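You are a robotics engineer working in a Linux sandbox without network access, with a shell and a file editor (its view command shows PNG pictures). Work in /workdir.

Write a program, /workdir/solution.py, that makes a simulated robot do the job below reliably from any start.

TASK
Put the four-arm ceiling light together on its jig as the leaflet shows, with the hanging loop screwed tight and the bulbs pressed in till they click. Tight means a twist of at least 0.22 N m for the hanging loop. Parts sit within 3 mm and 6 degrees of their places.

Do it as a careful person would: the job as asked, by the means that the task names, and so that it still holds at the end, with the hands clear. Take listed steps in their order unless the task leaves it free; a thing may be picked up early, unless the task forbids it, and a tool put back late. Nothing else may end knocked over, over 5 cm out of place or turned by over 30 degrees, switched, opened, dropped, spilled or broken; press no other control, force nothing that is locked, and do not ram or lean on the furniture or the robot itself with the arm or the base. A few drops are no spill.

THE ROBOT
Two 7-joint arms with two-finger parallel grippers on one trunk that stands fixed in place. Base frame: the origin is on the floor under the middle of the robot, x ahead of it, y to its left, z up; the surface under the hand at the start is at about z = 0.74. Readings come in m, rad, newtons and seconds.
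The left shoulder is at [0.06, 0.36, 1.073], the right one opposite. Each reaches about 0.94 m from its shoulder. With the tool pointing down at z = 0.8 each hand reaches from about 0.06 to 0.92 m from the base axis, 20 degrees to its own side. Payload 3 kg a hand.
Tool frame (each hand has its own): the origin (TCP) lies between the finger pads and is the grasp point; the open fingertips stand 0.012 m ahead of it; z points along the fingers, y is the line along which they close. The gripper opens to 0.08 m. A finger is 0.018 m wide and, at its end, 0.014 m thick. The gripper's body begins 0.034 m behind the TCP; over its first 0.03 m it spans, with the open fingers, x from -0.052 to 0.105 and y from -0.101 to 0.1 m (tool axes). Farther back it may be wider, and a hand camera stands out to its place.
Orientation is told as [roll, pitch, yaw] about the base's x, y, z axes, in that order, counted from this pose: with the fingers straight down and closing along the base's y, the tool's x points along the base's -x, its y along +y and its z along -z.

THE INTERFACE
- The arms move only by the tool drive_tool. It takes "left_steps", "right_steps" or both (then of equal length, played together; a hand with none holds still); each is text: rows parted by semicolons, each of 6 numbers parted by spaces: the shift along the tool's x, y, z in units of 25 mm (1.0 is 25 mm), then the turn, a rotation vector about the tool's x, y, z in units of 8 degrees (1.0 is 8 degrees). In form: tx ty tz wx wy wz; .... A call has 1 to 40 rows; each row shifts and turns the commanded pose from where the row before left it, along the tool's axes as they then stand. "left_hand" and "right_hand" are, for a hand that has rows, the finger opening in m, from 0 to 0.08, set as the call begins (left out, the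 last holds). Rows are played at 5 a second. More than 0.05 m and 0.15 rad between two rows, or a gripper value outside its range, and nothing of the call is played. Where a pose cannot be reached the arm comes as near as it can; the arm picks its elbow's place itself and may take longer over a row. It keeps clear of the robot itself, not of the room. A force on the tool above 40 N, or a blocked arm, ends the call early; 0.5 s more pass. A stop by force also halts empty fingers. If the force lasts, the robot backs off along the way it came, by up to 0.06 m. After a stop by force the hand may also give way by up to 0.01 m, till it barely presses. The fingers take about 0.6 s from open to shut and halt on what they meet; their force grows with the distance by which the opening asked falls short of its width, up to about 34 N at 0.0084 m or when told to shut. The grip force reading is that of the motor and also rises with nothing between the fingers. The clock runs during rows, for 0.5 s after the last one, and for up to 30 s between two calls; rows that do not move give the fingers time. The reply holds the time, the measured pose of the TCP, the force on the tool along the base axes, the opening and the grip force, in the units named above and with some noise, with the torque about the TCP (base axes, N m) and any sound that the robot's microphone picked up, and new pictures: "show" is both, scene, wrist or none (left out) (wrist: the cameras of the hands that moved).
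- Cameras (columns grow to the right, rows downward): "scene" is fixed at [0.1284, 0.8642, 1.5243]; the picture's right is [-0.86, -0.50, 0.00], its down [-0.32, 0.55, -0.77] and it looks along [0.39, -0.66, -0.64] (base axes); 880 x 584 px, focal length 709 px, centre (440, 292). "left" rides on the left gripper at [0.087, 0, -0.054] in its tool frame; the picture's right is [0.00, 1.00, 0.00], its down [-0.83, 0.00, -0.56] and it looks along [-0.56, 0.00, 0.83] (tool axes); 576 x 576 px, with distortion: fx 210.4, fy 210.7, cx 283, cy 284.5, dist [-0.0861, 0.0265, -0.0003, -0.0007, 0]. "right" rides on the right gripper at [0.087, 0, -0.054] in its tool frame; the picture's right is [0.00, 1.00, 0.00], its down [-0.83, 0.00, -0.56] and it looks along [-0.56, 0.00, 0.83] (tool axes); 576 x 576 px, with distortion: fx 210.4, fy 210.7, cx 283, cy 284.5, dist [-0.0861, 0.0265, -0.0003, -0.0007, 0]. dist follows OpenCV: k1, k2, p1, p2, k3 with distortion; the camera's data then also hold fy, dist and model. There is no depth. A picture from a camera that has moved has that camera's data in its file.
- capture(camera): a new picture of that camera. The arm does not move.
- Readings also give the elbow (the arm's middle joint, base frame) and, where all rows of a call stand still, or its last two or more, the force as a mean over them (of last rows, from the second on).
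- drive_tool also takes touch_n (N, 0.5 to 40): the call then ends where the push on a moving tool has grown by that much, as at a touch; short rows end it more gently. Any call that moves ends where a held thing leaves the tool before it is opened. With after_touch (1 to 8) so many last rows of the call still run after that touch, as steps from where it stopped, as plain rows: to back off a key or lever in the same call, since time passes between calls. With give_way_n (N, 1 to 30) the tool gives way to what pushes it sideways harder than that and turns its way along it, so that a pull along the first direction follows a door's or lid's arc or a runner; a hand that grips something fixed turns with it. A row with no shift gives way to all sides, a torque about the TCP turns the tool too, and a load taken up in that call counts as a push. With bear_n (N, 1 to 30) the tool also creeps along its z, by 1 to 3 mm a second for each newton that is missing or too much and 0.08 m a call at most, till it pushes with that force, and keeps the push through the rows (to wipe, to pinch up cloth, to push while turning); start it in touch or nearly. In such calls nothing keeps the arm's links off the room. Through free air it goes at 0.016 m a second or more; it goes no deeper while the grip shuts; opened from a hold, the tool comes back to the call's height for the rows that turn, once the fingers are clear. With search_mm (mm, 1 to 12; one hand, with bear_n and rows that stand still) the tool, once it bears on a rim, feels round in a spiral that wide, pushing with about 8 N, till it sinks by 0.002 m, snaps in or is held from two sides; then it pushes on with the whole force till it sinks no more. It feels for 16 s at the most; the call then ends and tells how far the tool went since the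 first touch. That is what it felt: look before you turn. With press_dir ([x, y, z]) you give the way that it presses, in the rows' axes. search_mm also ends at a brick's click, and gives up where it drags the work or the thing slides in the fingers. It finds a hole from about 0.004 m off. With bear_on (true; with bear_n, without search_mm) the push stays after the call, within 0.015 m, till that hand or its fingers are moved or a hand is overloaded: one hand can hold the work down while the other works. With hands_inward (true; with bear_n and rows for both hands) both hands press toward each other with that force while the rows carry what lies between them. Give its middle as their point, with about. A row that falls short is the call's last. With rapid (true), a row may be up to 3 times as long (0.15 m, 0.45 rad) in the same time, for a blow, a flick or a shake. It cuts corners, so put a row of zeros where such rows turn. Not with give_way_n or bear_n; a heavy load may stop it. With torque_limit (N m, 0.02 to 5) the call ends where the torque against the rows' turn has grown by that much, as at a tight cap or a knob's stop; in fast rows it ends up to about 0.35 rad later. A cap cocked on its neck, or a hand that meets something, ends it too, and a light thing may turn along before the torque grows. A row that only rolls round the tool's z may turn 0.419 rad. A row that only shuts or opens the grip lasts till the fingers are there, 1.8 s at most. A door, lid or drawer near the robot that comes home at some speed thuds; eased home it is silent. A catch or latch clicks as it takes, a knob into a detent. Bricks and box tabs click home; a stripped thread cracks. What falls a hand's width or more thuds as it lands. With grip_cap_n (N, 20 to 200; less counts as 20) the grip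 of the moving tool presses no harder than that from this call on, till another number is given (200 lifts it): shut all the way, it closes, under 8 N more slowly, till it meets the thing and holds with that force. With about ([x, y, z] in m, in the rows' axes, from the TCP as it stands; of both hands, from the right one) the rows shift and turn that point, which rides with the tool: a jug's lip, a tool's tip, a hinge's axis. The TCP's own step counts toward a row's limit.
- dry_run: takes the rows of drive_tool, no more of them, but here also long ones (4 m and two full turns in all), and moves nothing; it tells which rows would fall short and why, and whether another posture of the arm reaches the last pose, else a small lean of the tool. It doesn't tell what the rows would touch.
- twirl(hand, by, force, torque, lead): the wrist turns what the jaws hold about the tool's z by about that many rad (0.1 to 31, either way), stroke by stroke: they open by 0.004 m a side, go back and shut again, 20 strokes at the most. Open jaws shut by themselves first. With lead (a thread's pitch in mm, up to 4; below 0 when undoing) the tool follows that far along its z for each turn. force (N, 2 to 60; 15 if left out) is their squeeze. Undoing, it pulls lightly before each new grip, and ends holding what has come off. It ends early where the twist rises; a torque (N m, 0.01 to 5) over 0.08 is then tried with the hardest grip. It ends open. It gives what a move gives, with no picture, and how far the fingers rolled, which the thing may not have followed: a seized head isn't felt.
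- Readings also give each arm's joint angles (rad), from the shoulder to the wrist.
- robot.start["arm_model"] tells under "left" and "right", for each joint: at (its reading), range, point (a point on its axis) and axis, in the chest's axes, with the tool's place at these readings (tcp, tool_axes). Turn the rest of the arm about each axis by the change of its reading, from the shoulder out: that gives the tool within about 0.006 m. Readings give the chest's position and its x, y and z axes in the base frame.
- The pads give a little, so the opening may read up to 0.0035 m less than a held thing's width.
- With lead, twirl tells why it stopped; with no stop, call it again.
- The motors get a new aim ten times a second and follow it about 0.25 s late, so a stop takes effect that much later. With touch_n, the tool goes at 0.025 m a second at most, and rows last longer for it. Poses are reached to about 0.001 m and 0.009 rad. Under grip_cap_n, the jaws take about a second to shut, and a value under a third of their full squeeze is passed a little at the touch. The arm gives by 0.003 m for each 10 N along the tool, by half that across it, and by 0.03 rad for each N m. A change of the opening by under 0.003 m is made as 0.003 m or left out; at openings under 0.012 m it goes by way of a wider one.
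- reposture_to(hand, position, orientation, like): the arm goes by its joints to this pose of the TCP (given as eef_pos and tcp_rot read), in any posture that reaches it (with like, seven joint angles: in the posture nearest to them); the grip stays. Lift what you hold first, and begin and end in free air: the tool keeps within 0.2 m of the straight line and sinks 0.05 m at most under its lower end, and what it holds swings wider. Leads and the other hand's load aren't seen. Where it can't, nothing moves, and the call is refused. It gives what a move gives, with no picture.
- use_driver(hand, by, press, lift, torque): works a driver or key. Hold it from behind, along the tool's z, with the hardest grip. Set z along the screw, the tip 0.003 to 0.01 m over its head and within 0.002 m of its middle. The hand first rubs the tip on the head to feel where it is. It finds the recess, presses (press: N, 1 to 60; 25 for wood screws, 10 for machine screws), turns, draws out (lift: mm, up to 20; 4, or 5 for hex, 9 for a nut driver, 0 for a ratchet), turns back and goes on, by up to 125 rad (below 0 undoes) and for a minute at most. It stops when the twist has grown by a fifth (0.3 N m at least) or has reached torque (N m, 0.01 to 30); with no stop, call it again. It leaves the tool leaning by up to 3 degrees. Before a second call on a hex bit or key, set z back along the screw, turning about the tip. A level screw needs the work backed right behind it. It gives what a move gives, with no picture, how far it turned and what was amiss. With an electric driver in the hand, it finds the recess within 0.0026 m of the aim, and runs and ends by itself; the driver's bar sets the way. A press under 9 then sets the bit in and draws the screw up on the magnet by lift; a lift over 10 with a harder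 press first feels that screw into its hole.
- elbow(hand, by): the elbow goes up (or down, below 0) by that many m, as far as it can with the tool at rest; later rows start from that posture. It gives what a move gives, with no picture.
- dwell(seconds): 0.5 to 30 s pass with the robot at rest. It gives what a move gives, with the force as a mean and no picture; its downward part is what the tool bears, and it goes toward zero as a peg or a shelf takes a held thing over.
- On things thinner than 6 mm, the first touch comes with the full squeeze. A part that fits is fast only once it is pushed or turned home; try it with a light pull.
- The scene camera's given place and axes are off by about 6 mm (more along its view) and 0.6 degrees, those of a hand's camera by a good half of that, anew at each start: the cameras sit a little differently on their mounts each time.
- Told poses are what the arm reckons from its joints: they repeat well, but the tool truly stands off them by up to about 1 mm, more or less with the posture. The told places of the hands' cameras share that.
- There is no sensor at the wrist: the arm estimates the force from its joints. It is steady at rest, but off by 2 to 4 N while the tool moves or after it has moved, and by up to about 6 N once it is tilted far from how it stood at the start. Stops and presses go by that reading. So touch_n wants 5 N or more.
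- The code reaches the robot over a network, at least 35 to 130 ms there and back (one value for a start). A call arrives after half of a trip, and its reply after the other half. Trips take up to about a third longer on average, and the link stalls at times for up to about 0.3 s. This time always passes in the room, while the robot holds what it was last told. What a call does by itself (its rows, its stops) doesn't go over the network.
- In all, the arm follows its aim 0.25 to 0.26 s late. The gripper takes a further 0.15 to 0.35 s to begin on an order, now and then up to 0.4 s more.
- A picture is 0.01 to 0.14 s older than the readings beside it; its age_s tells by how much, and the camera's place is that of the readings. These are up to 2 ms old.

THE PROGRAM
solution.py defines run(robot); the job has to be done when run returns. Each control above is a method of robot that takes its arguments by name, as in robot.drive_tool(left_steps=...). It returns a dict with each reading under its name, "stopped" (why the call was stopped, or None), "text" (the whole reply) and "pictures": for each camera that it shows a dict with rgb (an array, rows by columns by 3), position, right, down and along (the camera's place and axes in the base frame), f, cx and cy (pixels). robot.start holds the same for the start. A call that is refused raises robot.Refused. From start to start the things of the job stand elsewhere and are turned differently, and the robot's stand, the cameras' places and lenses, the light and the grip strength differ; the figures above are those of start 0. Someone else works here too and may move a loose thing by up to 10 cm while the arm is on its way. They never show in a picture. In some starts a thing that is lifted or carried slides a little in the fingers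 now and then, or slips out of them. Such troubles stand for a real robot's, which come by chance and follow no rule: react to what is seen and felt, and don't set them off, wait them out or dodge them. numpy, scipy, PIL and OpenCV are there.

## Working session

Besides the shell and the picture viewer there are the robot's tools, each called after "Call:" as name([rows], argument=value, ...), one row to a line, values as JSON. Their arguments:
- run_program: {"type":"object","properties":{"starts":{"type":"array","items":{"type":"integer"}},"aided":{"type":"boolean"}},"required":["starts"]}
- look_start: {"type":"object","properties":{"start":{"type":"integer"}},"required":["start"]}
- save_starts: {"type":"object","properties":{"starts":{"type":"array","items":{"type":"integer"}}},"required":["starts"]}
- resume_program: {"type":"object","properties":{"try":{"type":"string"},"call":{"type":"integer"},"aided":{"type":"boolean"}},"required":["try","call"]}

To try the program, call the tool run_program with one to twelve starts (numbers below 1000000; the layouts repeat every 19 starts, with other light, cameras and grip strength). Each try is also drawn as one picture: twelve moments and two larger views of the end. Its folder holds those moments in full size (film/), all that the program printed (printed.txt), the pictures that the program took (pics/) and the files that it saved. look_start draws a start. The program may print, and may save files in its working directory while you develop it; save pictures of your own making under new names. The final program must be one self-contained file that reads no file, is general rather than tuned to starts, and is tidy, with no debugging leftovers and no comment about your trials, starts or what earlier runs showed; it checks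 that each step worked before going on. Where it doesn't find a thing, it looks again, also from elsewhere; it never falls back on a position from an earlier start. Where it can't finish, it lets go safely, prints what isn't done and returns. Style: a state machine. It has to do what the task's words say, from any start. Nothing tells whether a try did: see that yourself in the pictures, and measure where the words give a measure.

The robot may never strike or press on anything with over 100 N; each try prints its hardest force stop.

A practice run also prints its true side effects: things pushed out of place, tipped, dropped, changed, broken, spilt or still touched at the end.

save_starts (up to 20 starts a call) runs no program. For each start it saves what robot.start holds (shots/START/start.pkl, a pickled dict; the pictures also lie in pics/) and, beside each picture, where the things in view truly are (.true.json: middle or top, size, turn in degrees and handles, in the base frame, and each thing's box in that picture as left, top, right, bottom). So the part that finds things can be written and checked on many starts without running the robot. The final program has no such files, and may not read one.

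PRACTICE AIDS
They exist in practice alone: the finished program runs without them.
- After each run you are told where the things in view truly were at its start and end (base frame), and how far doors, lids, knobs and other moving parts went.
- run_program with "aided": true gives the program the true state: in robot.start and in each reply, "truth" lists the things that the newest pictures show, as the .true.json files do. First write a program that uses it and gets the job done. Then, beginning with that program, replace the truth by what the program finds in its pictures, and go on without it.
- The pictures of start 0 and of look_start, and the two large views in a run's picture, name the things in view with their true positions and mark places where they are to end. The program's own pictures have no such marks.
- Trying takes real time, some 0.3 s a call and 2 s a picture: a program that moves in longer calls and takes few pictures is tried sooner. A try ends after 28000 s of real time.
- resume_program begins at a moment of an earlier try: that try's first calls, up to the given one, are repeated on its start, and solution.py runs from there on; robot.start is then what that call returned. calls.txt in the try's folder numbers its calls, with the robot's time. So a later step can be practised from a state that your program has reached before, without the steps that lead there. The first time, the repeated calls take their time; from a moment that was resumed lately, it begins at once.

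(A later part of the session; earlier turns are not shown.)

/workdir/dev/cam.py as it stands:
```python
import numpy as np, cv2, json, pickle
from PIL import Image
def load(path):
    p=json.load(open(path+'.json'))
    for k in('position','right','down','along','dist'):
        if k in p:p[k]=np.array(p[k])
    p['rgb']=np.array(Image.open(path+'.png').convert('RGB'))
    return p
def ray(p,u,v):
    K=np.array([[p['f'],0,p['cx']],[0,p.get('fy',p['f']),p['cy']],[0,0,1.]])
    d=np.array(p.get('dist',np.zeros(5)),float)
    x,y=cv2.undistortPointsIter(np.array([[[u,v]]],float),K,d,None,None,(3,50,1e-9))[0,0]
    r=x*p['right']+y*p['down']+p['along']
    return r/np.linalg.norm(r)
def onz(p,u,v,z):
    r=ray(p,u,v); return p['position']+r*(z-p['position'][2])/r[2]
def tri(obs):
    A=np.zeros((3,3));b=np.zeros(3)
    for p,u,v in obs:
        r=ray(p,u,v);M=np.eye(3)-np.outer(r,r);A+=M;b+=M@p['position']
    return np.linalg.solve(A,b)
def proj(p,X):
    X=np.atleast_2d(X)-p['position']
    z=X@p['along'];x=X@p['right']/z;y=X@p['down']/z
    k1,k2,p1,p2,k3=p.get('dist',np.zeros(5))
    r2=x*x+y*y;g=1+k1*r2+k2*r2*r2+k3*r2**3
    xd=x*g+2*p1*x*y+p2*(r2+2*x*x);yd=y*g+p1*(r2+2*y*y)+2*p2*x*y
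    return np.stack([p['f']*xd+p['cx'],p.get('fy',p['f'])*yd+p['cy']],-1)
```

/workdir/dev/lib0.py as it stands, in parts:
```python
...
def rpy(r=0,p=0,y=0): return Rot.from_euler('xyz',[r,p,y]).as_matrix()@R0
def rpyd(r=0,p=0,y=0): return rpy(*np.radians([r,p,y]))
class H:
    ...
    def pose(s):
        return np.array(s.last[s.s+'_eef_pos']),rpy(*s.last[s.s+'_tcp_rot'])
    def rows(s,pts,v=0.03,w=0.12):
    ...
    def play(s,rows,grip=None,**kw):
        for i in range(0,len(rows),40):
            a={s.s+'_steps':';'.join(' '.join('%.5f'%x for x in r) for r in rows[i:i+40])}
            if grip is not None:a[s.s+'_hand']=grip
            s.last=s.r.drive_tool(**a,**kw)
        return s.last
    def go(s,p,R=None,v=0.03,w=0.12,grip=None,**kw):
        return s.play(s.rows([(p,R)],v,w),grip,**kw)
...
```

Call:
run_program(starts=[0])

```text
start 0: the program ran to its end; ended at 102 s after 45 calls; force stops 0; side effects: none; picture: runs/003_start0/film.png
truly, at the start (base frame, m): light arm middle [0.47, 0.332, 0.777], turned -15.0 degrees; glass dish middle [0.458, -0.032, 0.747], turned 61.0 degrees; candle tube middle [0.472, 0.18, 0.76], turned -149.0 degrees; light arm middle [0.613, 0.561, 0.777], turned -141.0 degrees; glass dish middle [0.56, -0.206, 0.747], turned -89.0 degrees; candle tube middle [0.575, -0.275, 0.76], turned -53.0 degrees; light arm middle [0.789, 0.341, 0.777], turned -109.0 degrees; glass dish middle [0.615, -0.04, 0.747], turned 99.0 degrees; candle tube middle [0.565, 0.112, 0.76], turned 23.0 degrees; light arm middle [0.586, 0.22, 0.777], turned 39.0 degrees; glass dish middle [0.773, -0.092, 0.747], turned -81.0 degrees; candle tube middle [0.553, -0.374, 0.76], turned 140.0 degrees; brass column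 middle [0.695, 0.382, 0.783], turned 11.0 degrees; candle bulb middle [0.731, -0.009, 0.752], turned 118.0 degrees; candle bulb middle [0.718, -0.186, 0.752], turned 100.0 degrees; candle bulb middle [0.883, -0.138, 0.752], turned -10.0 degrees
truly, at the end (base frame, m): light arm middle [0.47, 0.332, 0.777], turned -15.0 degrees; glass dish middle [0.458, -0.032, 0.747], turned 61.0 degrees; candle tube middle [0.472, 0.18, 0.76], turned -149.0 degrees; light arm middle [0.613, 0.561, 0.777], turned -141.0 degrees; glass dish middle [0.56, -0.206, 0.747], turned -89.0 degrees; candle tube middle [0.575, -0.275, 0.76], turned -53.0 degrees; light arm middle [0.789, 0.341, 0.777], turned -109.0 degrees; glass dish middle [0.615, -0.04, 0.747], turned 99.0 degrees; candle tube middle [0.565, 0.112, 0.76], turned 23.0 degrees; light arm middle [0.586, 0.22, 0.777], turned 39.0 degrees; glass dish middle [0.773, -0.092, 0.747], turned -81.0 degrees; candle tube middle [0.553, -0.374, 0.76], turned 140.0 degrees; brass column middle [0.695, 0.382, 0.783], turned 11.0 degrees; candle bulb middle [0.731, -0.009, 0.752], turned 118.0 degrees; candle bulb middle [0.718, -0.186, 0.752], turned 100.0 degrees; candle bulb middle [0.883, -0.138, 0.752], turned -10.0 degrees
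 T [-0.11, 0.15, 0.01] w 0.0799 0.0 stop None
hub t 12.4 [0.6936, 0.1221, 0.9268] [  -0.23    0.   -139.92] F [0.7, -0.5, 0.8] T [0.06, 0.18, 0.05] w 0.0799 0.0 stop None
hub t 17.5 [0.7369, 0.1242, 0.9598] [ -5.9   20.68 -31.8 ] F [2.1, -0.5, 0.0] T [0.09, 0.36, -0.06] w 0.0799 0.0 stop None
hub t 21.8 [0.6693, 0.1353, 0.889] [  0.   -35.01 -20.4 ] F [-1.0, -0.6, -1.6] T [-0.03, -0.15, 0.19] w 0.0799 0.1 stop None
loop t 26.4 [0.6112, 0.4527, 0.795] [-0.11  0.    0.29] F [-1.5, 0.0, 0.4] T [0.01, 0.09, 0.1] w 0.0799 0.0 stop None
loop t 30.8 [0.6259, 0.4536, 0.774] [ 0.11 24.87 -0.23] F [2.0, -2.5, 1.5] T [0.38, 0.28, -0.18] w 0.0799 0.0 stop None
loop t 36.4 [0.5828, 0.4715, 0.8058] [  0.   -19.88  60.22] F [1.1, -0.1, 0.5] T [-0.15, 0.29, -0.1] w 0.0799 0.1 stop None
loop t 42.6 [0.5859, 0.4367, 0.8064] [  0.17 -19.77 -50.08] F [-1.4, -0.4, 0.7] T [0.07, 0.1, 0.06] w 0.0799 0.0 stop None
arm t 46.6 [0.6135, 0.5602, 0.8465] [ -0.17 -24.98 -50.82] F [-1.9, 0.2, -0.5] T [0.04, -0.03, 0.08] w 0.0799 0.1 stop None
arm t 51.0 [0.6469, 0.5185, 0.8315] [ -0.11  24.92 -51.34] F [1.1, -1.7, 0.5] T [0.25, 0.38, 0.0] w 0.0799 0.0 stop None
arm t 56.6 [0.6183, 0.5653, 0.8464] [ -0.17 -20.23  39.3 ] F [0.5, 0.7, -0.2] T [-0.06, 0.23, 0.13] w 0.0799 0.1 stop None
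col t 62.3 [0.6959, 0.3812, 0.8597] [ -0.23 -24.69 -59.82] F [-2.6, -1.1, -0.5] T [-0.02, -0.02, 0.09] w 0.0799 0.0 stop None
col t 66.7 [0.7216, 0.3351, 0.8648] [  0.    24.52 -59.82] F [0.0, 0.8, 1.7] T [0.04, 0.27, 0.28] w 0.0799 0.2 stop None
dish t 73.1 [0.5987, -0.2065, 0.7913] [ 0.   -0.11  0.11] F [-0.8, 1.3, 0.5] T [0.03, -0.18, 0.11] w 0.0799 0.0 stop None
dish t 77.5 [0.6144, -0.2056, 0.7718] [ 0.  25.1  0. ] F [-0.2, 0.8, 0.4] T [-0.17, -0.2, 0.07] w 0.0799 0.0 stop None
tube t 82.3 [0.5958, -0.2751, 0.8158] [  0.23 -20.    -0.17] F [-0.3, 1.6, 0.3] T [0.0, -0.02, -0.2] w 0.0799 0.1 stop None
tube t 87.0 [0.63, -0.2753, 0.7849] [-0.29 24.98 -0.23] F [0.2, 0.7, -1.0] T [0.0, -0.23, -0.12] w 0.0799 0.1 stop None
bulb t 91.3 [0.7607, -0.1785, 0.7876] [ 0.    0.11 10.2 ] F [0.2, 1.0, 0.0] T [0.05, 0.06, -0.05] w 0.0799 0.0 stop None
bulb t 94.9 [0.7679, -0.1779, 0.9596] [ 0.   17.88  9.97] F [-0.1, -0.4, -0.6] T [-0.03, 0.0, -0.06] w 0.0799 0.0 stop None
block t 98.8 [0.7866, -0.2578, 0.8112] [ 0.29 -9.97  9.85] F [-1.2, 0.7, -0.3] T [0.14, -0.05, -0.06] w 0.0799 0.1 stop None
block t 102.3 [0.8055, -0.2539, 0.9596] [-0.29 12.32  9.85] F [-0.1, 0.5, -1.1] T [-0.11, 0.04, -0.18] w 0.0799 0.1 stop None
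```

```bash
cd /workdir && cat > dev/mont.py <<'EOF'
import sys,glob
from PIL import Image, ImageDraw
def mont(fs,out,crop=(108,60,468,400),z=1.6,cols=3,rot=False):
    w=int((crop[2]-crop[0])*z);h=int((crop[3]-crop[1])*z)
    im=Image.new('RGB',(w*cols,h*((len(fs)+cols-1)//cols)))
    for i,f in enumerate(fs):
        t=Image.open(f).convert('RGB').crop(crop).resize((w,h),Image.BICUBIC)
        if rot:t=t.rotate(180)
        ImageDraw.Draw(t).text((3,3),f.split('/')[-1],fill=(255,0,255))
        im.paste(t,((i%cols)*w,(i//cols)*h))
    im.save(out)
EOF
cd dev; python3 -c "
from mont import *
fs=[f for f in sorted(glob.glob('../runs/003_start0/pics/*.png')) if '000_' not in f]
print([f[-13:] for f in fs])
mont(fs[:9],'a.png',rot=True);mont(fs[9:18],'b.png',rot=True);mont(fs[18:],'c.png',rot=True)
"
```

```text
['/002_left.png', '/005_left.png', '/007_left.png', '/010_left.png', '/013_left.png', '/016_left.png', '/018_left.png', '/021_left.png', '/025_left.png', '/027_left.png', '/030_left.png', '/033_left.png', '/036_left.png', '/038_left.png', '043_right.png', '045_right.png', '048_right.png', '051_right.png', '053_right.png', '056_right.png', '059_right.png', '061_right.png']
```

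View /workdir/dev/a.png

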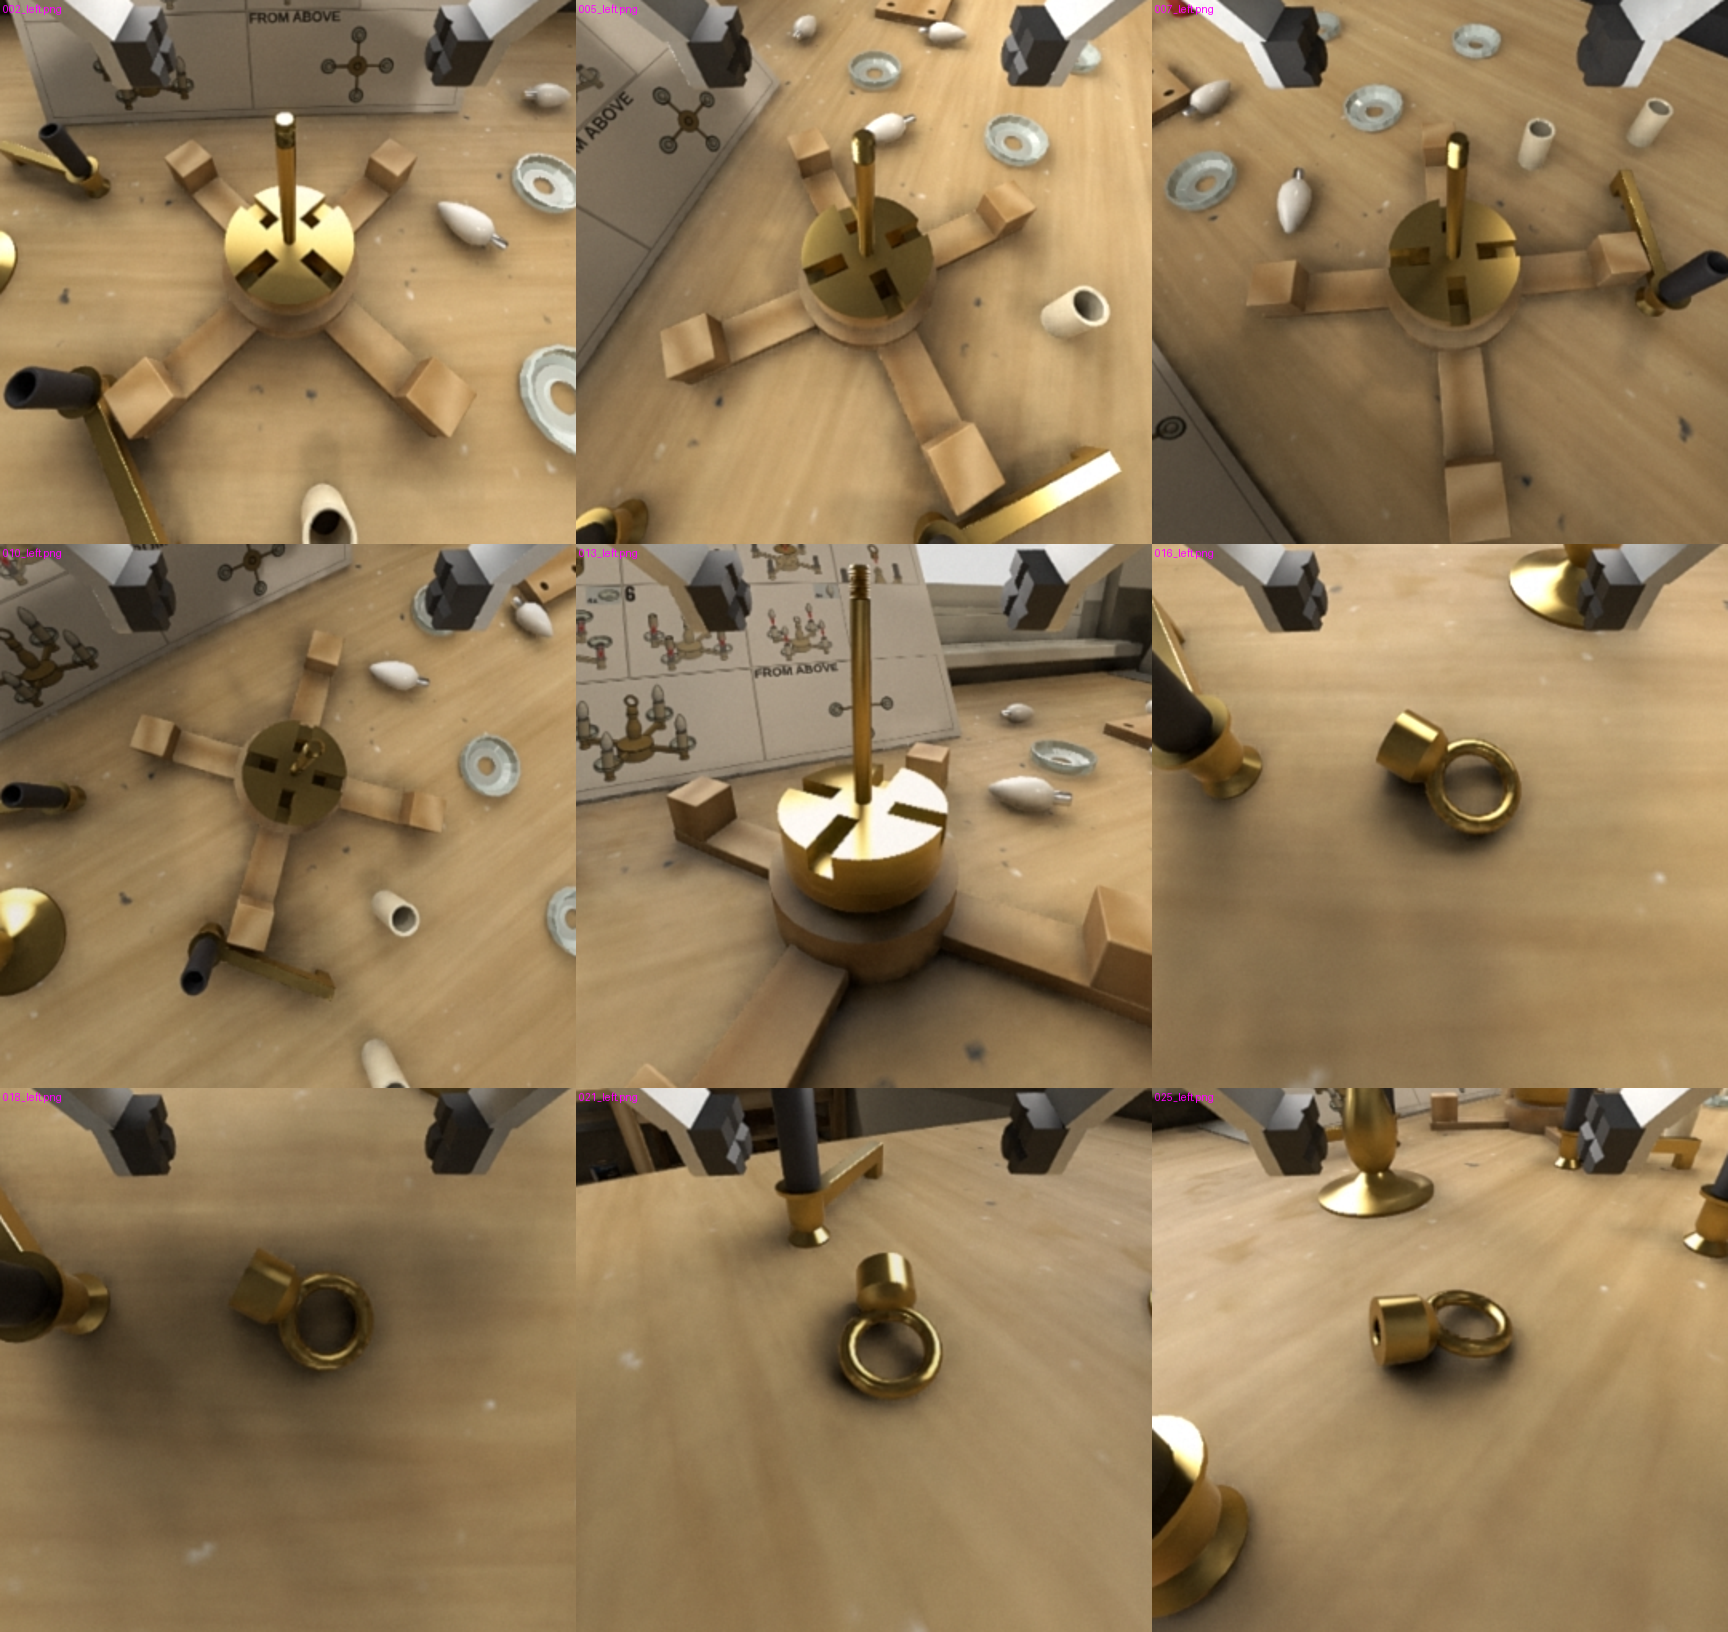

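View /workdir/dev/b.png

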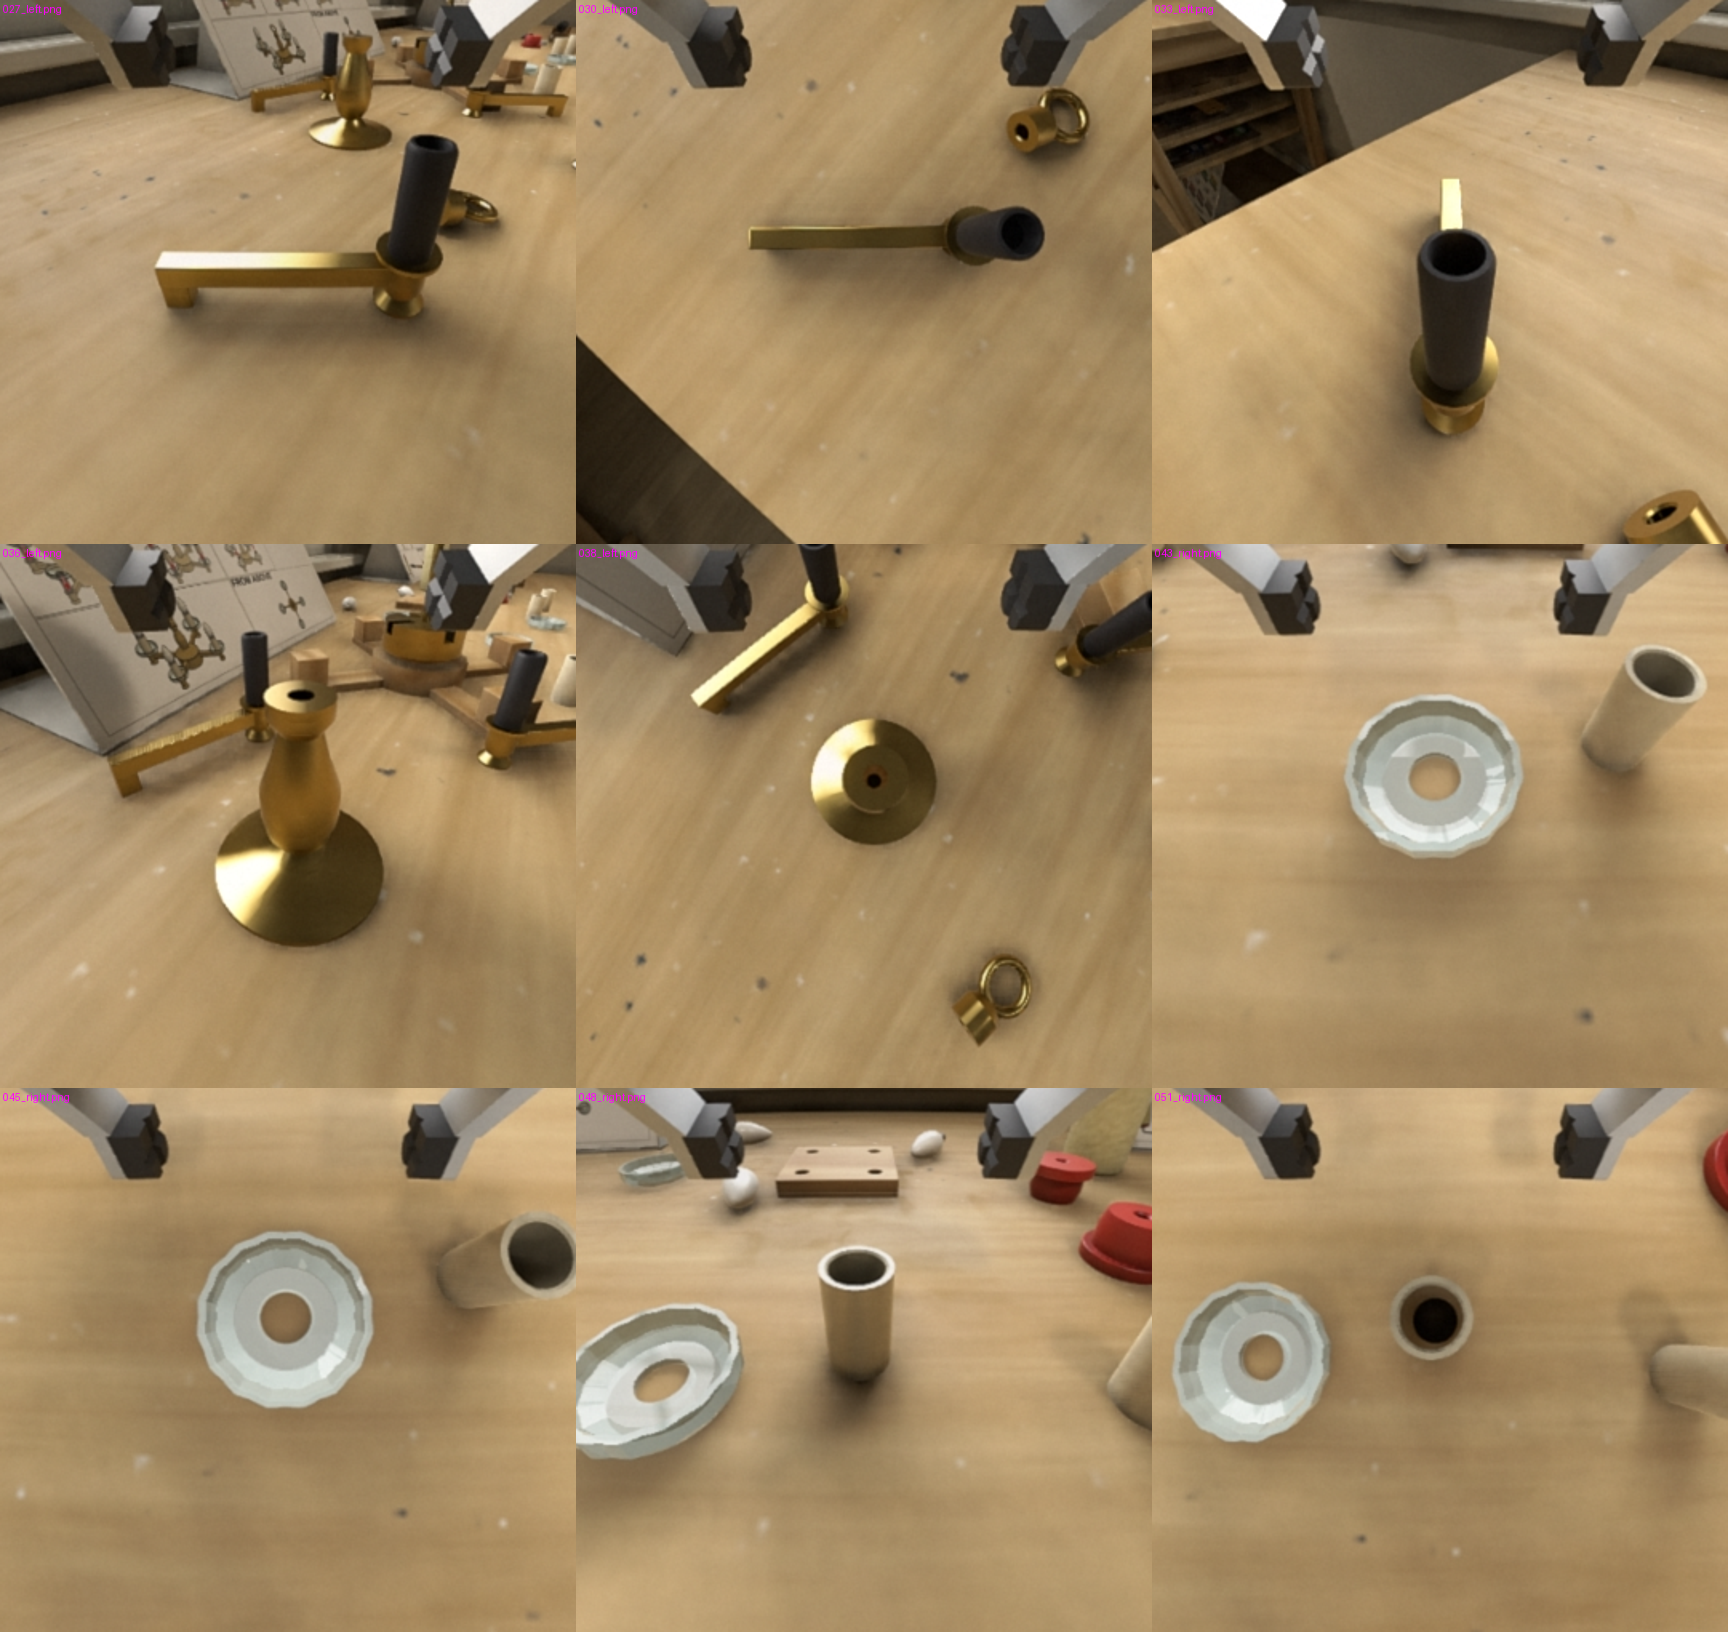

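View /workdir/dev/c.png

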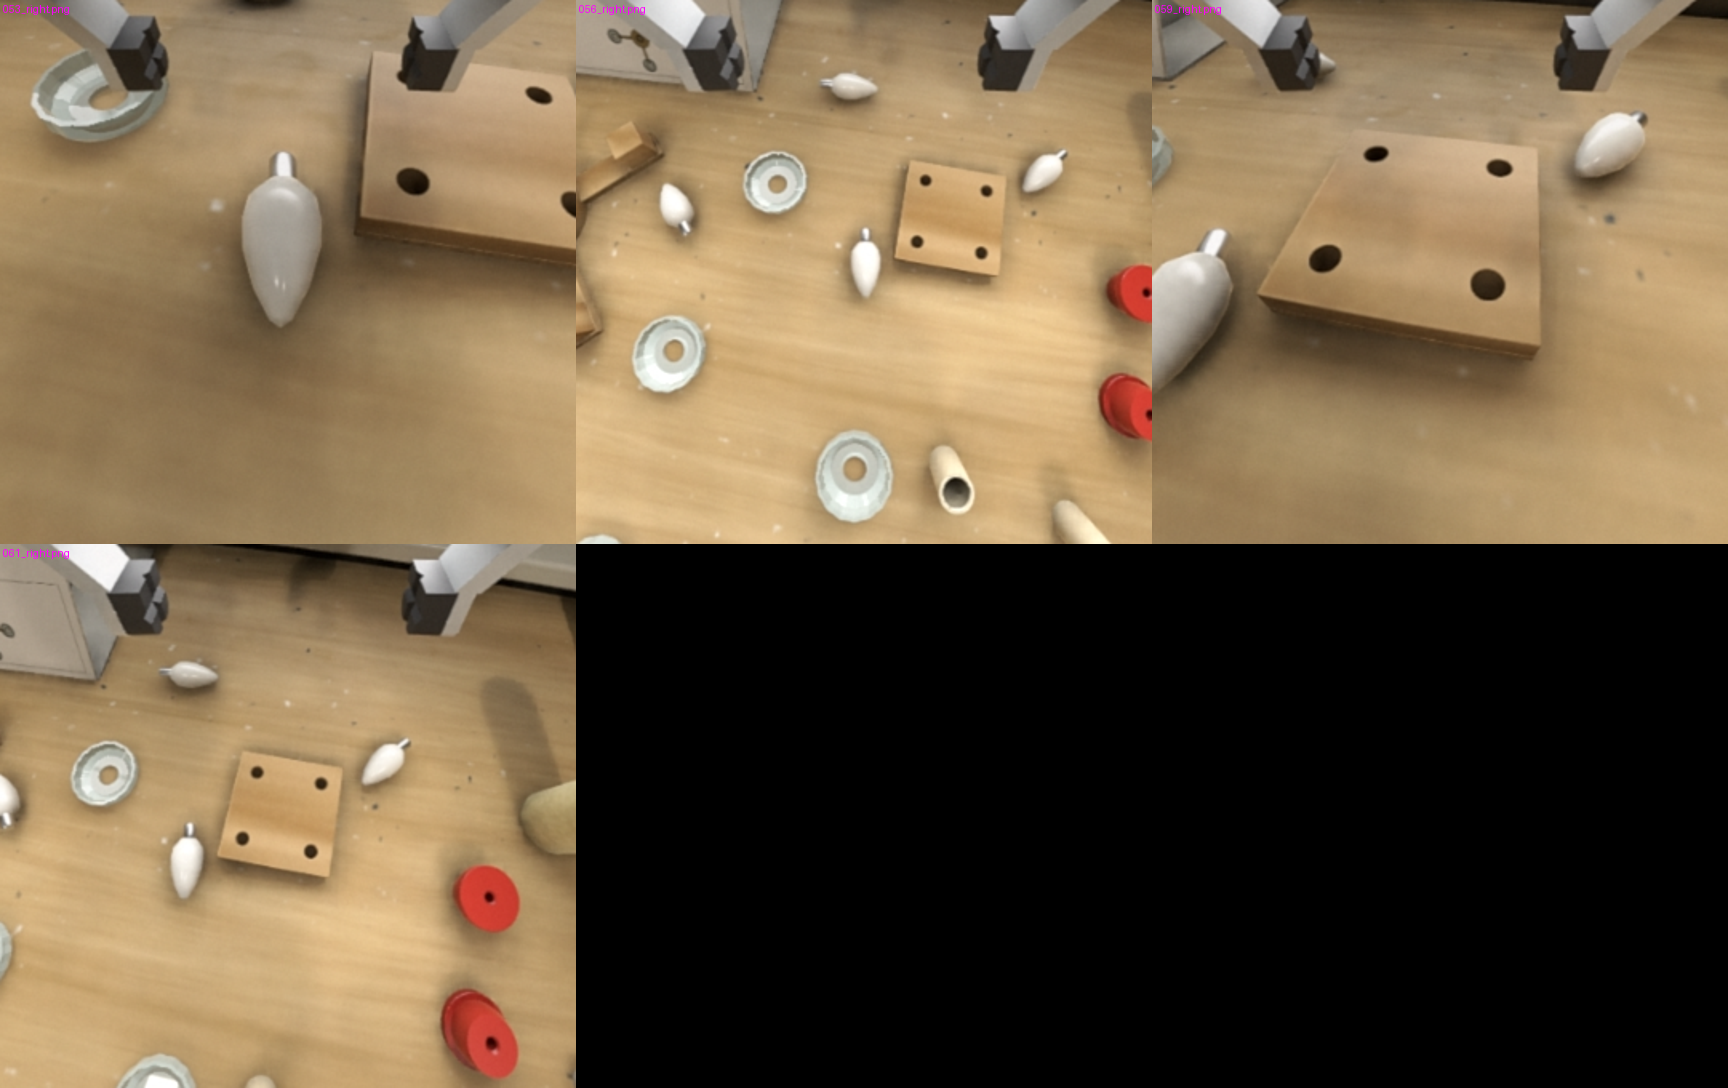

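```bash
cd /workdir/dev && python3 -c "
import pickle,numpy as np,json
from lib0 import *
np.set_printoptions(precision=4,suppress=True,linewidth=200)
for s in range(19):
    S=pickle.load(open(f'../shots/{s}/start.pkl','rb'))
    for h in('left','right'):
        p=S['pictures'][h];R=rpy(*S[h+'_tcp_rot']);t=np.array(S[h+'_eef_pos'])
        print(s,h[0],t,np.round(S[h+'_tcp_rot'],2),R.T@(p['position']-t),R.T@p['along'],p['rgb'].shape[:2],p['f'],p['cx'],p['cy'],p.get('dist')[:2],S['arm_model'][h]['point'][0],S['chest position'])
"; grep -o "\[0\.7[0-9]*, 0\.7[0-9]*\] {}" truth.txt | sort | uniq -c | sort -rn | head -20; awk '{print $1,$2}' truth.txt | sort | uniq -c | sort -rn | head -8; python3 -c "
import importlib
for m in ['torch','sklearn','numba','mujoco','matplotlib','skimage','jax','pyflakes']:
    try: importlib.import_module(m); print(m,'yes')
    except Exception as e: print(m,'no')
"; which gcc cc g++
```

```text
0 l [0.5803 0.3104 1.1275] [0. 0. 0.] [ 0.0863  0.0001 -0.0537] [-0.5627 -0.0012  0.8267] (576, 576) 210.4 283.0 284.5 [-0.0861  0.0265] [0.06, 0.36, 0.0] [-0.0, 0.0001, 1.073]
0 r [ 0.6084 -0.1434  1.085 ] [ 0. -0.  0.] [ 0.0869  0.0009 -0.0544] [-0.562  -0.0015  0.8271] (576, 576) 210.4 283.0 284.5 [-0.0861  0.0265] [0.06, -0.36, 0.0] [-0.0, 0.0001, 1.073]
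1 l [0.5264 0.2331 1.0978] [0. 0. 0.] [ 0.0865  0.0003 -0.0538] [-0.5617 -0.0006  0.8273] (576, 576) 210.4 283.0 284.5 [-0.0861  0.0265] [0.06, 0.36, 0.0] [-0.0001, -0.0001, 1.0731]
1 r [ 0.5244 -0.2438  1.0937] [0. 0. 0.] [ 0.0872  0.     -0.0544] [-0.5621 -0.0009  0.8272] (576, 576) 210.4 283.0 284.5 [-0.0861  0.0265] [0.06, -0.36, 0.0] [-0.0001, -0.0001, 1.0731]
2 l [0.5394 0.3115 1.1154] [0. 0. 0.] [ 0.0869  0.0006 -0.0535] [-0.5628 -0.0016  0.8266] (576, 576) 210.4 283.0 284.5 [-0.0861  0.0265] [0.06, 0.36, 0.0] [0.0001, -0.0001, 1.0731]
2 r [ 0.5297 -0.1314  1.135 ] [0. 0. 0.] [ 0.0873  0.0002 -0.0548] [-0.5622 -0.0009  0.827 ] (576, 576) 210.4 283.0 284.5 [-0.0861  0.0265] [0.06, -0.36, 0.0] [0.0001, -0.0001, 1.0731]
3 l [0.3331 0.0428 1.1319] [0. 0. 0.] [ 0.087  -0.0002 -0.0539] [-0.563  -0.0003  0.8264] (576, 576) 210.4 283.0 284.5 [-0.0861  0.0265] [0.06, 0.36, 0.0] [-0.0, -0.0001, 1.0728]
3 r [ 0.4653 -0.3533  1.0884] [0. 0. 0.] [ 0.0865 -0.0007 -0.0543] [-0.5631 -0.0004  0.8263] (576, 576) 210.4 283.0 284.5 [-0.0861  0.0265] [0.06, -0.36, 0.0] [-0.0, -0.0001, 1.0728]
4 l [0.5666 0.28   1.1533] [0. 0. 0.] [ 0.0869 -0.0002 -0.0539] [-0.5632  0.001   0.8263] (576, 576) 210.4 283.0 284.5 [-0.0861  0.0265] [0.06, 0.36, 0.0] [0.0001, -0.0, 1.0729]
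4 r [ 0.6121 -0.1019  1.1371] [0. 0. 0.] [ 0.086  -0.0005 -0.0546] [-0.5626  0.0006  0.8268] (576, 576) 210.4 283.0 284.5 [-0.0861  0.0265] [0.06, -0.36, 0.0] [0.0001, -0.0, 1.0729]
5 l [0.3333 0.0436 1.1346] [0. 0. 0.] [ 0.0869 -0.0004 -0.0538] [-0.5633 -0.0001  0.8263] (576, 576) 210.4 283.0 284.5 [-0.0861  0.0265] [0.06, 0.36, 0.0] [-0.0001, 0.0001, 1.073]
5 r [ 0.4321 -0.3559  1.123 ] [0. 0. 0.] [ 0.0863 -0.0007 -0.0545] [-0.5634 -0.0003  0.8261] (576, 576) 210.4 283.0 284.5 [-0.0861  0.0265] [0.06, -0.36, 0.0] [-0.0001, 0.0001, 1.073]
6 l [0.4975 0.3993 1.0837] [0. 0. 0.] [ 0.0867  0.0002 -0.0537] [-0.5633 -0.0006  0.8263] (576, 576) 210.4 283.0 284.5 [-0.0861  0.0265] [0.06, 0.36, 0.0] [0.0001, -0.0001, 1.0728]
6 r [ 0.5338 -0.1523  1.0888] [0. 0. 0.] [ 0.0873  0.0002 -0.0544] [-0.5631 -0.0006  0.8264] (576, 576) 210.4 283.0 284.5 [-0.0861  0.0265] [0.06, -0.36, 0.0] [0.0001, -0.0001, 1.0728]
7 l [0.488  0.1848 1.1148] [ 0. -0. -0.] [ 0.0866 -0.0007 -0.0537] [-0.5623 -0.0005  0.8269] (576, 576) 210.4 283.0 284.5 [-0.0861  0.0265] [0.06, 0.36, 0.0] [-0.0, 0.0001, 1.0728]
7 r [ 0.4919 -0.2883  1.1336] [0. 0. 0.] [ 0.0861  0.0002 -0.0548] [-0.5632 -0.0006  0.8264] (576, 576) 210.4 283.0 284.5 [-0.0861  0.0265] [0.06, -0.36, 0.0] [-0.0, 0.0001, 1.0728]
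8 l [0.5456 0.2532 1.1799] [0. 0. 0.] [ 0.0871 -0.0004 -0.054 ] [-0.5618  0.0018  0.8273] (576, 576) 210.4 283.0 284.5 [-0.0861  0.0265] [0.06, 0.36, 0.0] [0.0003, 0.0, 1.073]
8 r [ 0.6286 -0.2899  1.1383] [0. 0. 0.] [ 0.0862 -0.0005 -0.0544] [-0.5624  0.0016  0.8269] (576, 576) 210.4 283.0 284.5 [-0.0861  0.0265] [0.06, -0.36, 0.0] [0.0003, 0.0, 1.073]
9 l [0.5    0.1647 1.1218] [0. 0. 0.] [ 0.0861  0.0004 -0.054 ] [-0.5618  0.0004  0.8272] (576, 576) 210.4 283.0 284.5 [-0.0861  0.0265] [0.06, 0.36, 0.0] [-0.0001, 0.0, 1.0729]
9 r [ 0.5582 -0.3272  1.0894] [0. 0. 0.] [ 0.0868  0.0008 -0.055 ] [-0.5609  0.0018  0.8279] (576, 576) 210.4 283.0 284.5 [-0.0861  0.0265] [0.06, -0.36, 0.0] [-0.0001, 0.0, 1.0729]
10 l [0.5592 0.1801 1.1716] [0. 0. 0.] [ 0.0871  0.0003 -0.0539] [-0.5633  0.0011  0.8263] (576, 576) 210.4 283.0 284.5 [-0.0861  0.0265] [0.06, 0.36, 0.0] [0.0001, 0.0001, 1.0731]
10 r [ 0.529  -0.2736  1.1358] [ 0.  0. -0.] [ 0.0872 -0.0012 -0.0544] [-0.5633  0.0016  0.8263] (576, 576) 210.4 283.0 284.5 [-0.0861  0.0265] [0.06, -0.36, 0.0] [0.0001, 0.0001, 1.0731]
11 l [0.5915 0.2343 1.1847] [ 0. -0.  0.] [ 0.0867 -0.0002 -0.0537] [-0.5637 -0.0018  0.826 ] (576, 576) 210.4 283.0 284.5 [-0.0861  0.0265] [0.06, 0.36, 0.0] [0.0, -0.0, 1.073]
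11 r [ 0.607  -0.3198  1.1826] [0. 0. 0.] [ 0.0857  0.0001 -0.0544] [-0.5631 -0.0006  0.8264] (576, 576) 210.4 283.0 284.5 [-0.0861  0.0265] [0.06, -0.36, 0.0] [0.0, -0.0, 1.073]
12 l [0.5681 0.1857 1.1667] [0. 0. 0.] [ 0.0864  0.0001 -0.0538] [-0.5619 -0.0005  0.8272] (576, 576) 210.4 283.0 284.5 [-0.0861  0.0265] [0.06, 0.36, 0.0] [-0.0, -0.0, 1.0732]
12 r [ 0.5679 -0.3916  1.1005] [0. 0. 0.] [ 0.0865  0.0007 -0.0545] [-0.5617  0.0003  0.8274] (576, 576) 210.4 283.0 284.5 [-0.0861  0.0265] [0.06, -0.36, 0.0] [-0.0, -0.0, 1.0732]
13 l [0.4463 0.254  1.1831] [0. 0. 0.] [ 0.0864 -0.0001 -0.0539] [-0.5623 -0.0008  0.827 ] (576, 576) 210.4 283.0 284.5 [-0.0861  0.0265] [0.06, 0.36, 0.0] [-0.0, 0.0001, 1.073]
13 r [ 0.5187 -0.1511  1.1828] [0. 0. 0.] [ 0.086   0.0003 -0.0549] [-0.5615 -0.0001  0.8275] (576, 576) 210.4 283.0 284.5 [-0.0861  0.0265] [0.06, -0.36, 0.0] [-0.0, 0.0001, 1.073]
14 l [0.6241 0.1757 1.1295] [-0.  0.  0.] [ 0.0864 -0.0001 -0.0539] [-0.563  -0.0002  0.8265] (576, 576) 210.4 283.0 284.5 [-0.0861  0.0265] [0.06, 0.36, 0.0] [0.0001, -0.0001, 1.073]
14 r [ 0.5006 -0.2761  1.1707] [ 0. -0.  0.] [ 0.0875  0.0007 -0.0538] [-0.5633 -0.0008  0.8262] (576, 576) 210.4 283.0 284.5 [-0.0861  0.0265] [0.06, -0.36, 0.0] [0.0001, -0.0001, 1.073]
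15 l [0.4341 0.2789 1.1849] [0. 0. 0.] [ 0.0889  0.0006 -0.0522] [-0.5624 -0.001   0.8268] (576, 576) 210.4 283.0 284.5 [-0.0861  0.0265] [0.06, 0.36, 0.0] [0.0, 0.0001, 1.073]
15 r [ 0.5152 -0.1238  1.0786] [0. 0. 0.] [ 0.087  -0.0003 -0.0545] [-0.5624 -0.0011  0.8269] (576, 576) 210.4 283.0 284.5 [-0.0861  0.0265] [0.06, -0.36, 0.0] [0.0, 0.0001, 1.073]
16 l [0.4665 0.2219 1.1467] [0. 0. 0.] [ 0.0865 -0.0002 -0.0538] [-0.5618  0.0014  0.8273] (576, 576) 210.4 283.0 284.5 [-0.0861  0.0265] [0.06, 0.36, 0.0] [0.0001, 0.0, 1.0731]
16 r [ 0.4513 -0.2548  1.127 ] [ 0. -0.  0.] [ 0.086  -0.0002 -0.0542] [-0.5607  0.0003  0.828 ] (576, 576) 210.4 283.0 284.5 [-0.0861  0.0265] [0.06, -0.36, 0.0] [0.0001, 0.0, 1.0731]
17 l [0.5998 0.3001 1.1028] [0. 0. 0.] [ 0.0865 -0.0002 -0.0541] [-0.5609  0.0013  0.8278] (576, 576) 210.4 283.0 284.5 [-0.0861  0.0265] [0.06, 0.36, 0.0] [-0.0001, 0.0001, 1.073]
17 r [ 0.6366 -0.1758  1.1578] [0. 0. 0.] [ 0.086   0.0002 -0.0547] [-0.5617  0.0007  0.8273] (576, 576) 210.4 283.0 284.5 [-0.0861  0.0265] [0.06, -0.36, 0.0] [-0.0001, 0.0001, 1.073]
18 l [0.6409 0.2107 1.1633] [ 0. -0.  0.] [ 0.087   0.0002 -0.0538] [-0.5621 -0.0004  0.827 ] (576, 576) 210.4 283.0 284.5 [-0.0861  0.0265] [0.06, 0.36, 0.0] [-0.0002, 0.0001, 1.0729]
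18 r [ 0.607  -0.2544  1.1636] [0. 0. 0.] [ 0.0874 -0.0003 -0.0545] [-0.5635 -0.      0.8261] (576, 576) 210.4 283.0 284.5 [-0.0861  0.0265] [0.06, -0.36, 0.0] [-0.0002, 0.0001, 1.0729]
     76 [0.74, 0.781] {}
     76 [0.74, 0.754] {}
     54 [0.735, 0.769] {}
      1 [0.734, 0.77] {}
      1 [0.731, 0.775] {}
      1 [0.728, 0.775] {}
     76 light arm
     76 glass dish
     76 candle tube
     57 candle bulb
     19 brass column
      1 --- 9
      1 --- 8
      1 --- 7
torch no
sklearn no
numba no
mujoco yes
matplotlib no
skimage no
jax no
pyflakes nowhich: no gcc in (/usr/local/sbin:/usr/local/bin:/usr/sbin:/usr/bin:/sbin:/bin)
which: no cc in (/usr/local/sbin:/usr/local/bin:/usr/sbin:/usr/bin:/sbin:/bin)
which: no g++ in (/usr/local/sbin:/usr/local/bin:/usr/sbin:/usr/bin:/sbin:/bin)
```

```bash
cd /workdir/dev && cat > t1.py <<'EOF'
import glob,re,numpy as np
from cam import *
from lib0 import *
np.set_printoptions(precision=4,suppress=True,linewidth=200)
fs=[f[:-4] for f in sorted(glob.glob('../runs/003_start0/pics/*.png')) if '000_' not in f]
ls=[l for l in open('../runs/003_start0/printed.txt') if ' t ' in l]
for f,l in zip(fs,ls):
    m=re.findall(r'\[([^\]]*)\]',l)
    t=np.array(eval(m[0]));R=rpyd(*map(float,m[1].split()))
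    p=load(f)
    print(f[-9:],t,m[1],R.T@(p['position']-t),R.T@p['along'],R.T@p['right'],p['age_s'])
EOF
python3 t1.py
```

```text
/002_left [0.7012 0.1246 0.9267] 0. 0. 0. [ 0.0864  0.     -0.054 ] [-0.5629 -0.0012  0.8265] [-0.0007  1.      0.0011] 0.036
/005_left [0.6987 0.1213 0.9279]  -0.11  -0.17 -70.02 [ 0.0866  0.0001 -0.0536] [-0.5636 -0.0007  0.8261] [-0.0002  1.      0.0007] 0.049
/007_left [0.6936 0.1221 0.9268]   -0.23    0.   -139.92 [ 0.0866  0.0001 -0.054 ] [-0.5629  0.0005  0.8265] [-0.0013  1.     -0.0015] 0.026
/010_left [0.7369 0.1242 0.9598]  -5.9   20.68 -31.8  [ 0.0864  0.0002 -0.0542] [-0.5632 -0.0007  0.8263] [-0.002   1.     -0.0004] 0.025
/013_left [0.6693 0.1353 0.889 ]   0.   -35.01 -20.4  [ 0.0862 -0.     -0.0536] [-0.5634 -0.0011  0.8262] [-0.0011  0.9999  0.0006] 0.025
/016_left [0.6112 0.4527 0.795 ] -0.11  0.    0.29 [ 0.0863 -0.0001 -0.054 ] [-0.562  -0.0005  0.8271] [-0.0014  1.     -0.0004] 0.034
/018_left [0.6259 0.4536 0.774 ]  0.11 24.87 -0.23 [ 0.0865  0.0002 -0.0541] [-0.5626 -0.001   0.8268] [-0.0008  1.      0.0007] 0.042
/021_left [0.5828 0.4715 0.8058]   0.   -19.88  60.22 [ 0.0864 -0.0004 -0.0541] [-0.5617 -0.0011  0.8274] [-0.0004  1.      0.0009] 0.046
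/025_left [0.5859 0.4367 0.8064]   0.17 -19.77 -50.08 [ 0.0864  0.0003 -0.0539] [-0.5635 -0.0007  0.8262] [-0.0007  1.      0.0003] 0.019
/027_left [0.6135 0.5602 0.8465]  -0.17 -24.98 -50.82 [ 0.0865  0.0001 -0.0538] [-0.5627 -0.0006  0.8266] [-0.0002  1.      0.0007] 0.041
/030_left [0.6469 0.5185 0.8315]  -0.11  24.92 -51.34 [ 0.0865  0.     -0.0536] [-0.5639  0.0005  0.8259] [ 0.0002  1.     -0.0005] 0.026
/033_left [0.6183 0.5653 0.8464]  -0.17 -20.23  39.3  [ 0.0862 -0.0001 -0.054 ] [-0.5615 -0.0029  0.8275] [-0.0015  1.      0.0025] 0.03
/036_left [0.6959 0.3812 0.8597]  -0.23 -24.69 -59.82 [ 0.0862  0.0002 -0.0537] [-0.5632 -0.0004  0.8262] [-0.0007  1.      0.    ] 0.02
/038_left [0.7216 0.3351 0.8648]   0.    24.52 -59.82 [ 0.0872  0.0004 -0.0539] [-0.563   0.0002  0.8265] [-0.0011  1.     -0.001 ] 0.018
043_right [ 0.5987 -0.2065  0.7913]  0.   -0.11  0.11 [ 0.0867  0.0008 -0.0547] [-0.5619 -0.0009  0.8272] [-0.0012  1.      0.0003] 0.046
045_right [ 0.6144 -0.2056  0.7718]  0.  25.1  0.  [ 0.0871  0.0007 -0.0541] [-0.5623 -0.0017  0.827 ] [-0.0014  1.      0.0012] 0.053
048_right [ 0.5958 -0.2751  0.8158]   0.23 -20.    -0.17 [ 0.0863  0.0007 -0.0542] [-0.5627 -0.0028  0.8267] [-0.0017  1.      0.0024] 0.03
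051_right [ 0.63   -0.2753  0.7849] -0.29 24.98 -0.23 [ 0.0869  0.0004 -0.0543] [-0.5631 -0.0007  0.8264] [-0.0008  1.      0.0004] 0.039
053_right [ 0.7607 -0.1785  0.7876]  0.    0.11 10.2  [ 0.0867  0.0004 -0.0542] [-0.5624 -0.001   0.8269] [-0.0018  1.      0.0001] 0.053
056_right [ 0.7679 -0.1779  0.9596]  0.   17.88  9.97 [ 0.087   0.0005 -0.0546] [-0.5621 -0.0018  0.8272] [-0.0003  1.0001  0.002 ] 0.047
059_right [ 0.7866 -0.2578  0.8112]  0.29 -9.97  9.85 [ 0.0862  0.0007 -0.0543] [-0.5631 -0.0011  0.8264] [-0.0007  1.0001  0.0008] 0.042
061_right [ 0.8055 -0.2539  0.9596] -0.29 12.32  9.85 [ 0.0868  0.0006 -0.0545] [-0.5627 -0.001   0.8267] [-0.0012  1.      0.0003] 0.053
```

```bash
cd /workdir && python3 - <<'EOF'
import re,collections,numpy as np
D=collections.defaultdict(list)
for l in open('dev/truth.txt'):
    m=re.match(r'\s+(\w+ \w+) \[([^\]]*)\]',l)
    if m:D[m[1]].append(eval(m[2]))
for k,v in D.items():
    v=np.array(v);print(k,v.min(0),v.max(0),np.max(np.minimum(np.hypot(v[:,0]-.06,v[:,1]-.36),np.hypot(v[:,0]-.06,v[:,1]+.36))))
EOF
cat dev/lib0.py > solution.py; cat >> solution.py <<'EOF'
import pickle
def run(robot):
    out=[]
    V=[(0.45,0.52,1.03,0,0,0),(0.70,0.50,1.03,-80,0,0),(0.70,0.32,1.03,-160,0,0),(0.68,0.10,1.03,70,0,0),(0.74,0.28,1.05,0,0,0),(0.46,0.14,1.03,0,15,0),
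       (0.5,0.25,0.95,-110,0,0),(0.5,0.25,0.95,-20,-30,0),(0.5,0.25,0.95,80,0,0)]
    for side,sg in (('left',1),('right',-1)):
        h=H(robot,side);o=H(robot,'right' if sg>0 else 'left')
        if sg>0:
            o.go([0.35,-0.5,1.12],rpyd());h.last=o.last
        else: h.last=last
        for x,y,z,yaw,pitch,roll in V:
            p,R=h.pose();y0=h.last[side+'_tcp_rot'][2]
            mid=rpyd(0,0,(np.degrees(y0)+sg*yaw)/2)
            q=np.array([x,sg*y,z])
            h.play(h.rows([((p+q)/2,mid),(q,rpyd(0,pitch,sg*yaw))],0.045,0.14)+[np.zeros(6)]*3,show='wrist')
            r=dict(h.last);r['side']=side;out.append(r)
        h.go([0.35,sg*0.5,1.12],rpyd());last=h.last
    pickle.dump(out,open('survey.pkl','wb'))
    print(robot.dry_run(left_steps='-30 0 0 0 0 0;0 -10 0 0 0 0'))
    print(robot.dry_run(left_steps='-3 0 0 0 0 0'))
EOF
```

```text
brass column [0.352 0.077 0.783] [0.923 0.562 0.783] 0.8644472222177592
candle bulb [ 0.38  -0.525  0.752] [0.913 0.117 0.753] 0.8750051428420292
candle tube [ 0.467 -0.595  0.76 ] [0.933 0.306 0.76 ] 0.8742110729108846
glass dish [ 0.353 -0.521  0.747] [0.938 0.115 0.747] 0.8818871809931246
light arm [ 0.401 -0.058  0.777] [0.946 0.622 0.777] 0.898111908394494
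```

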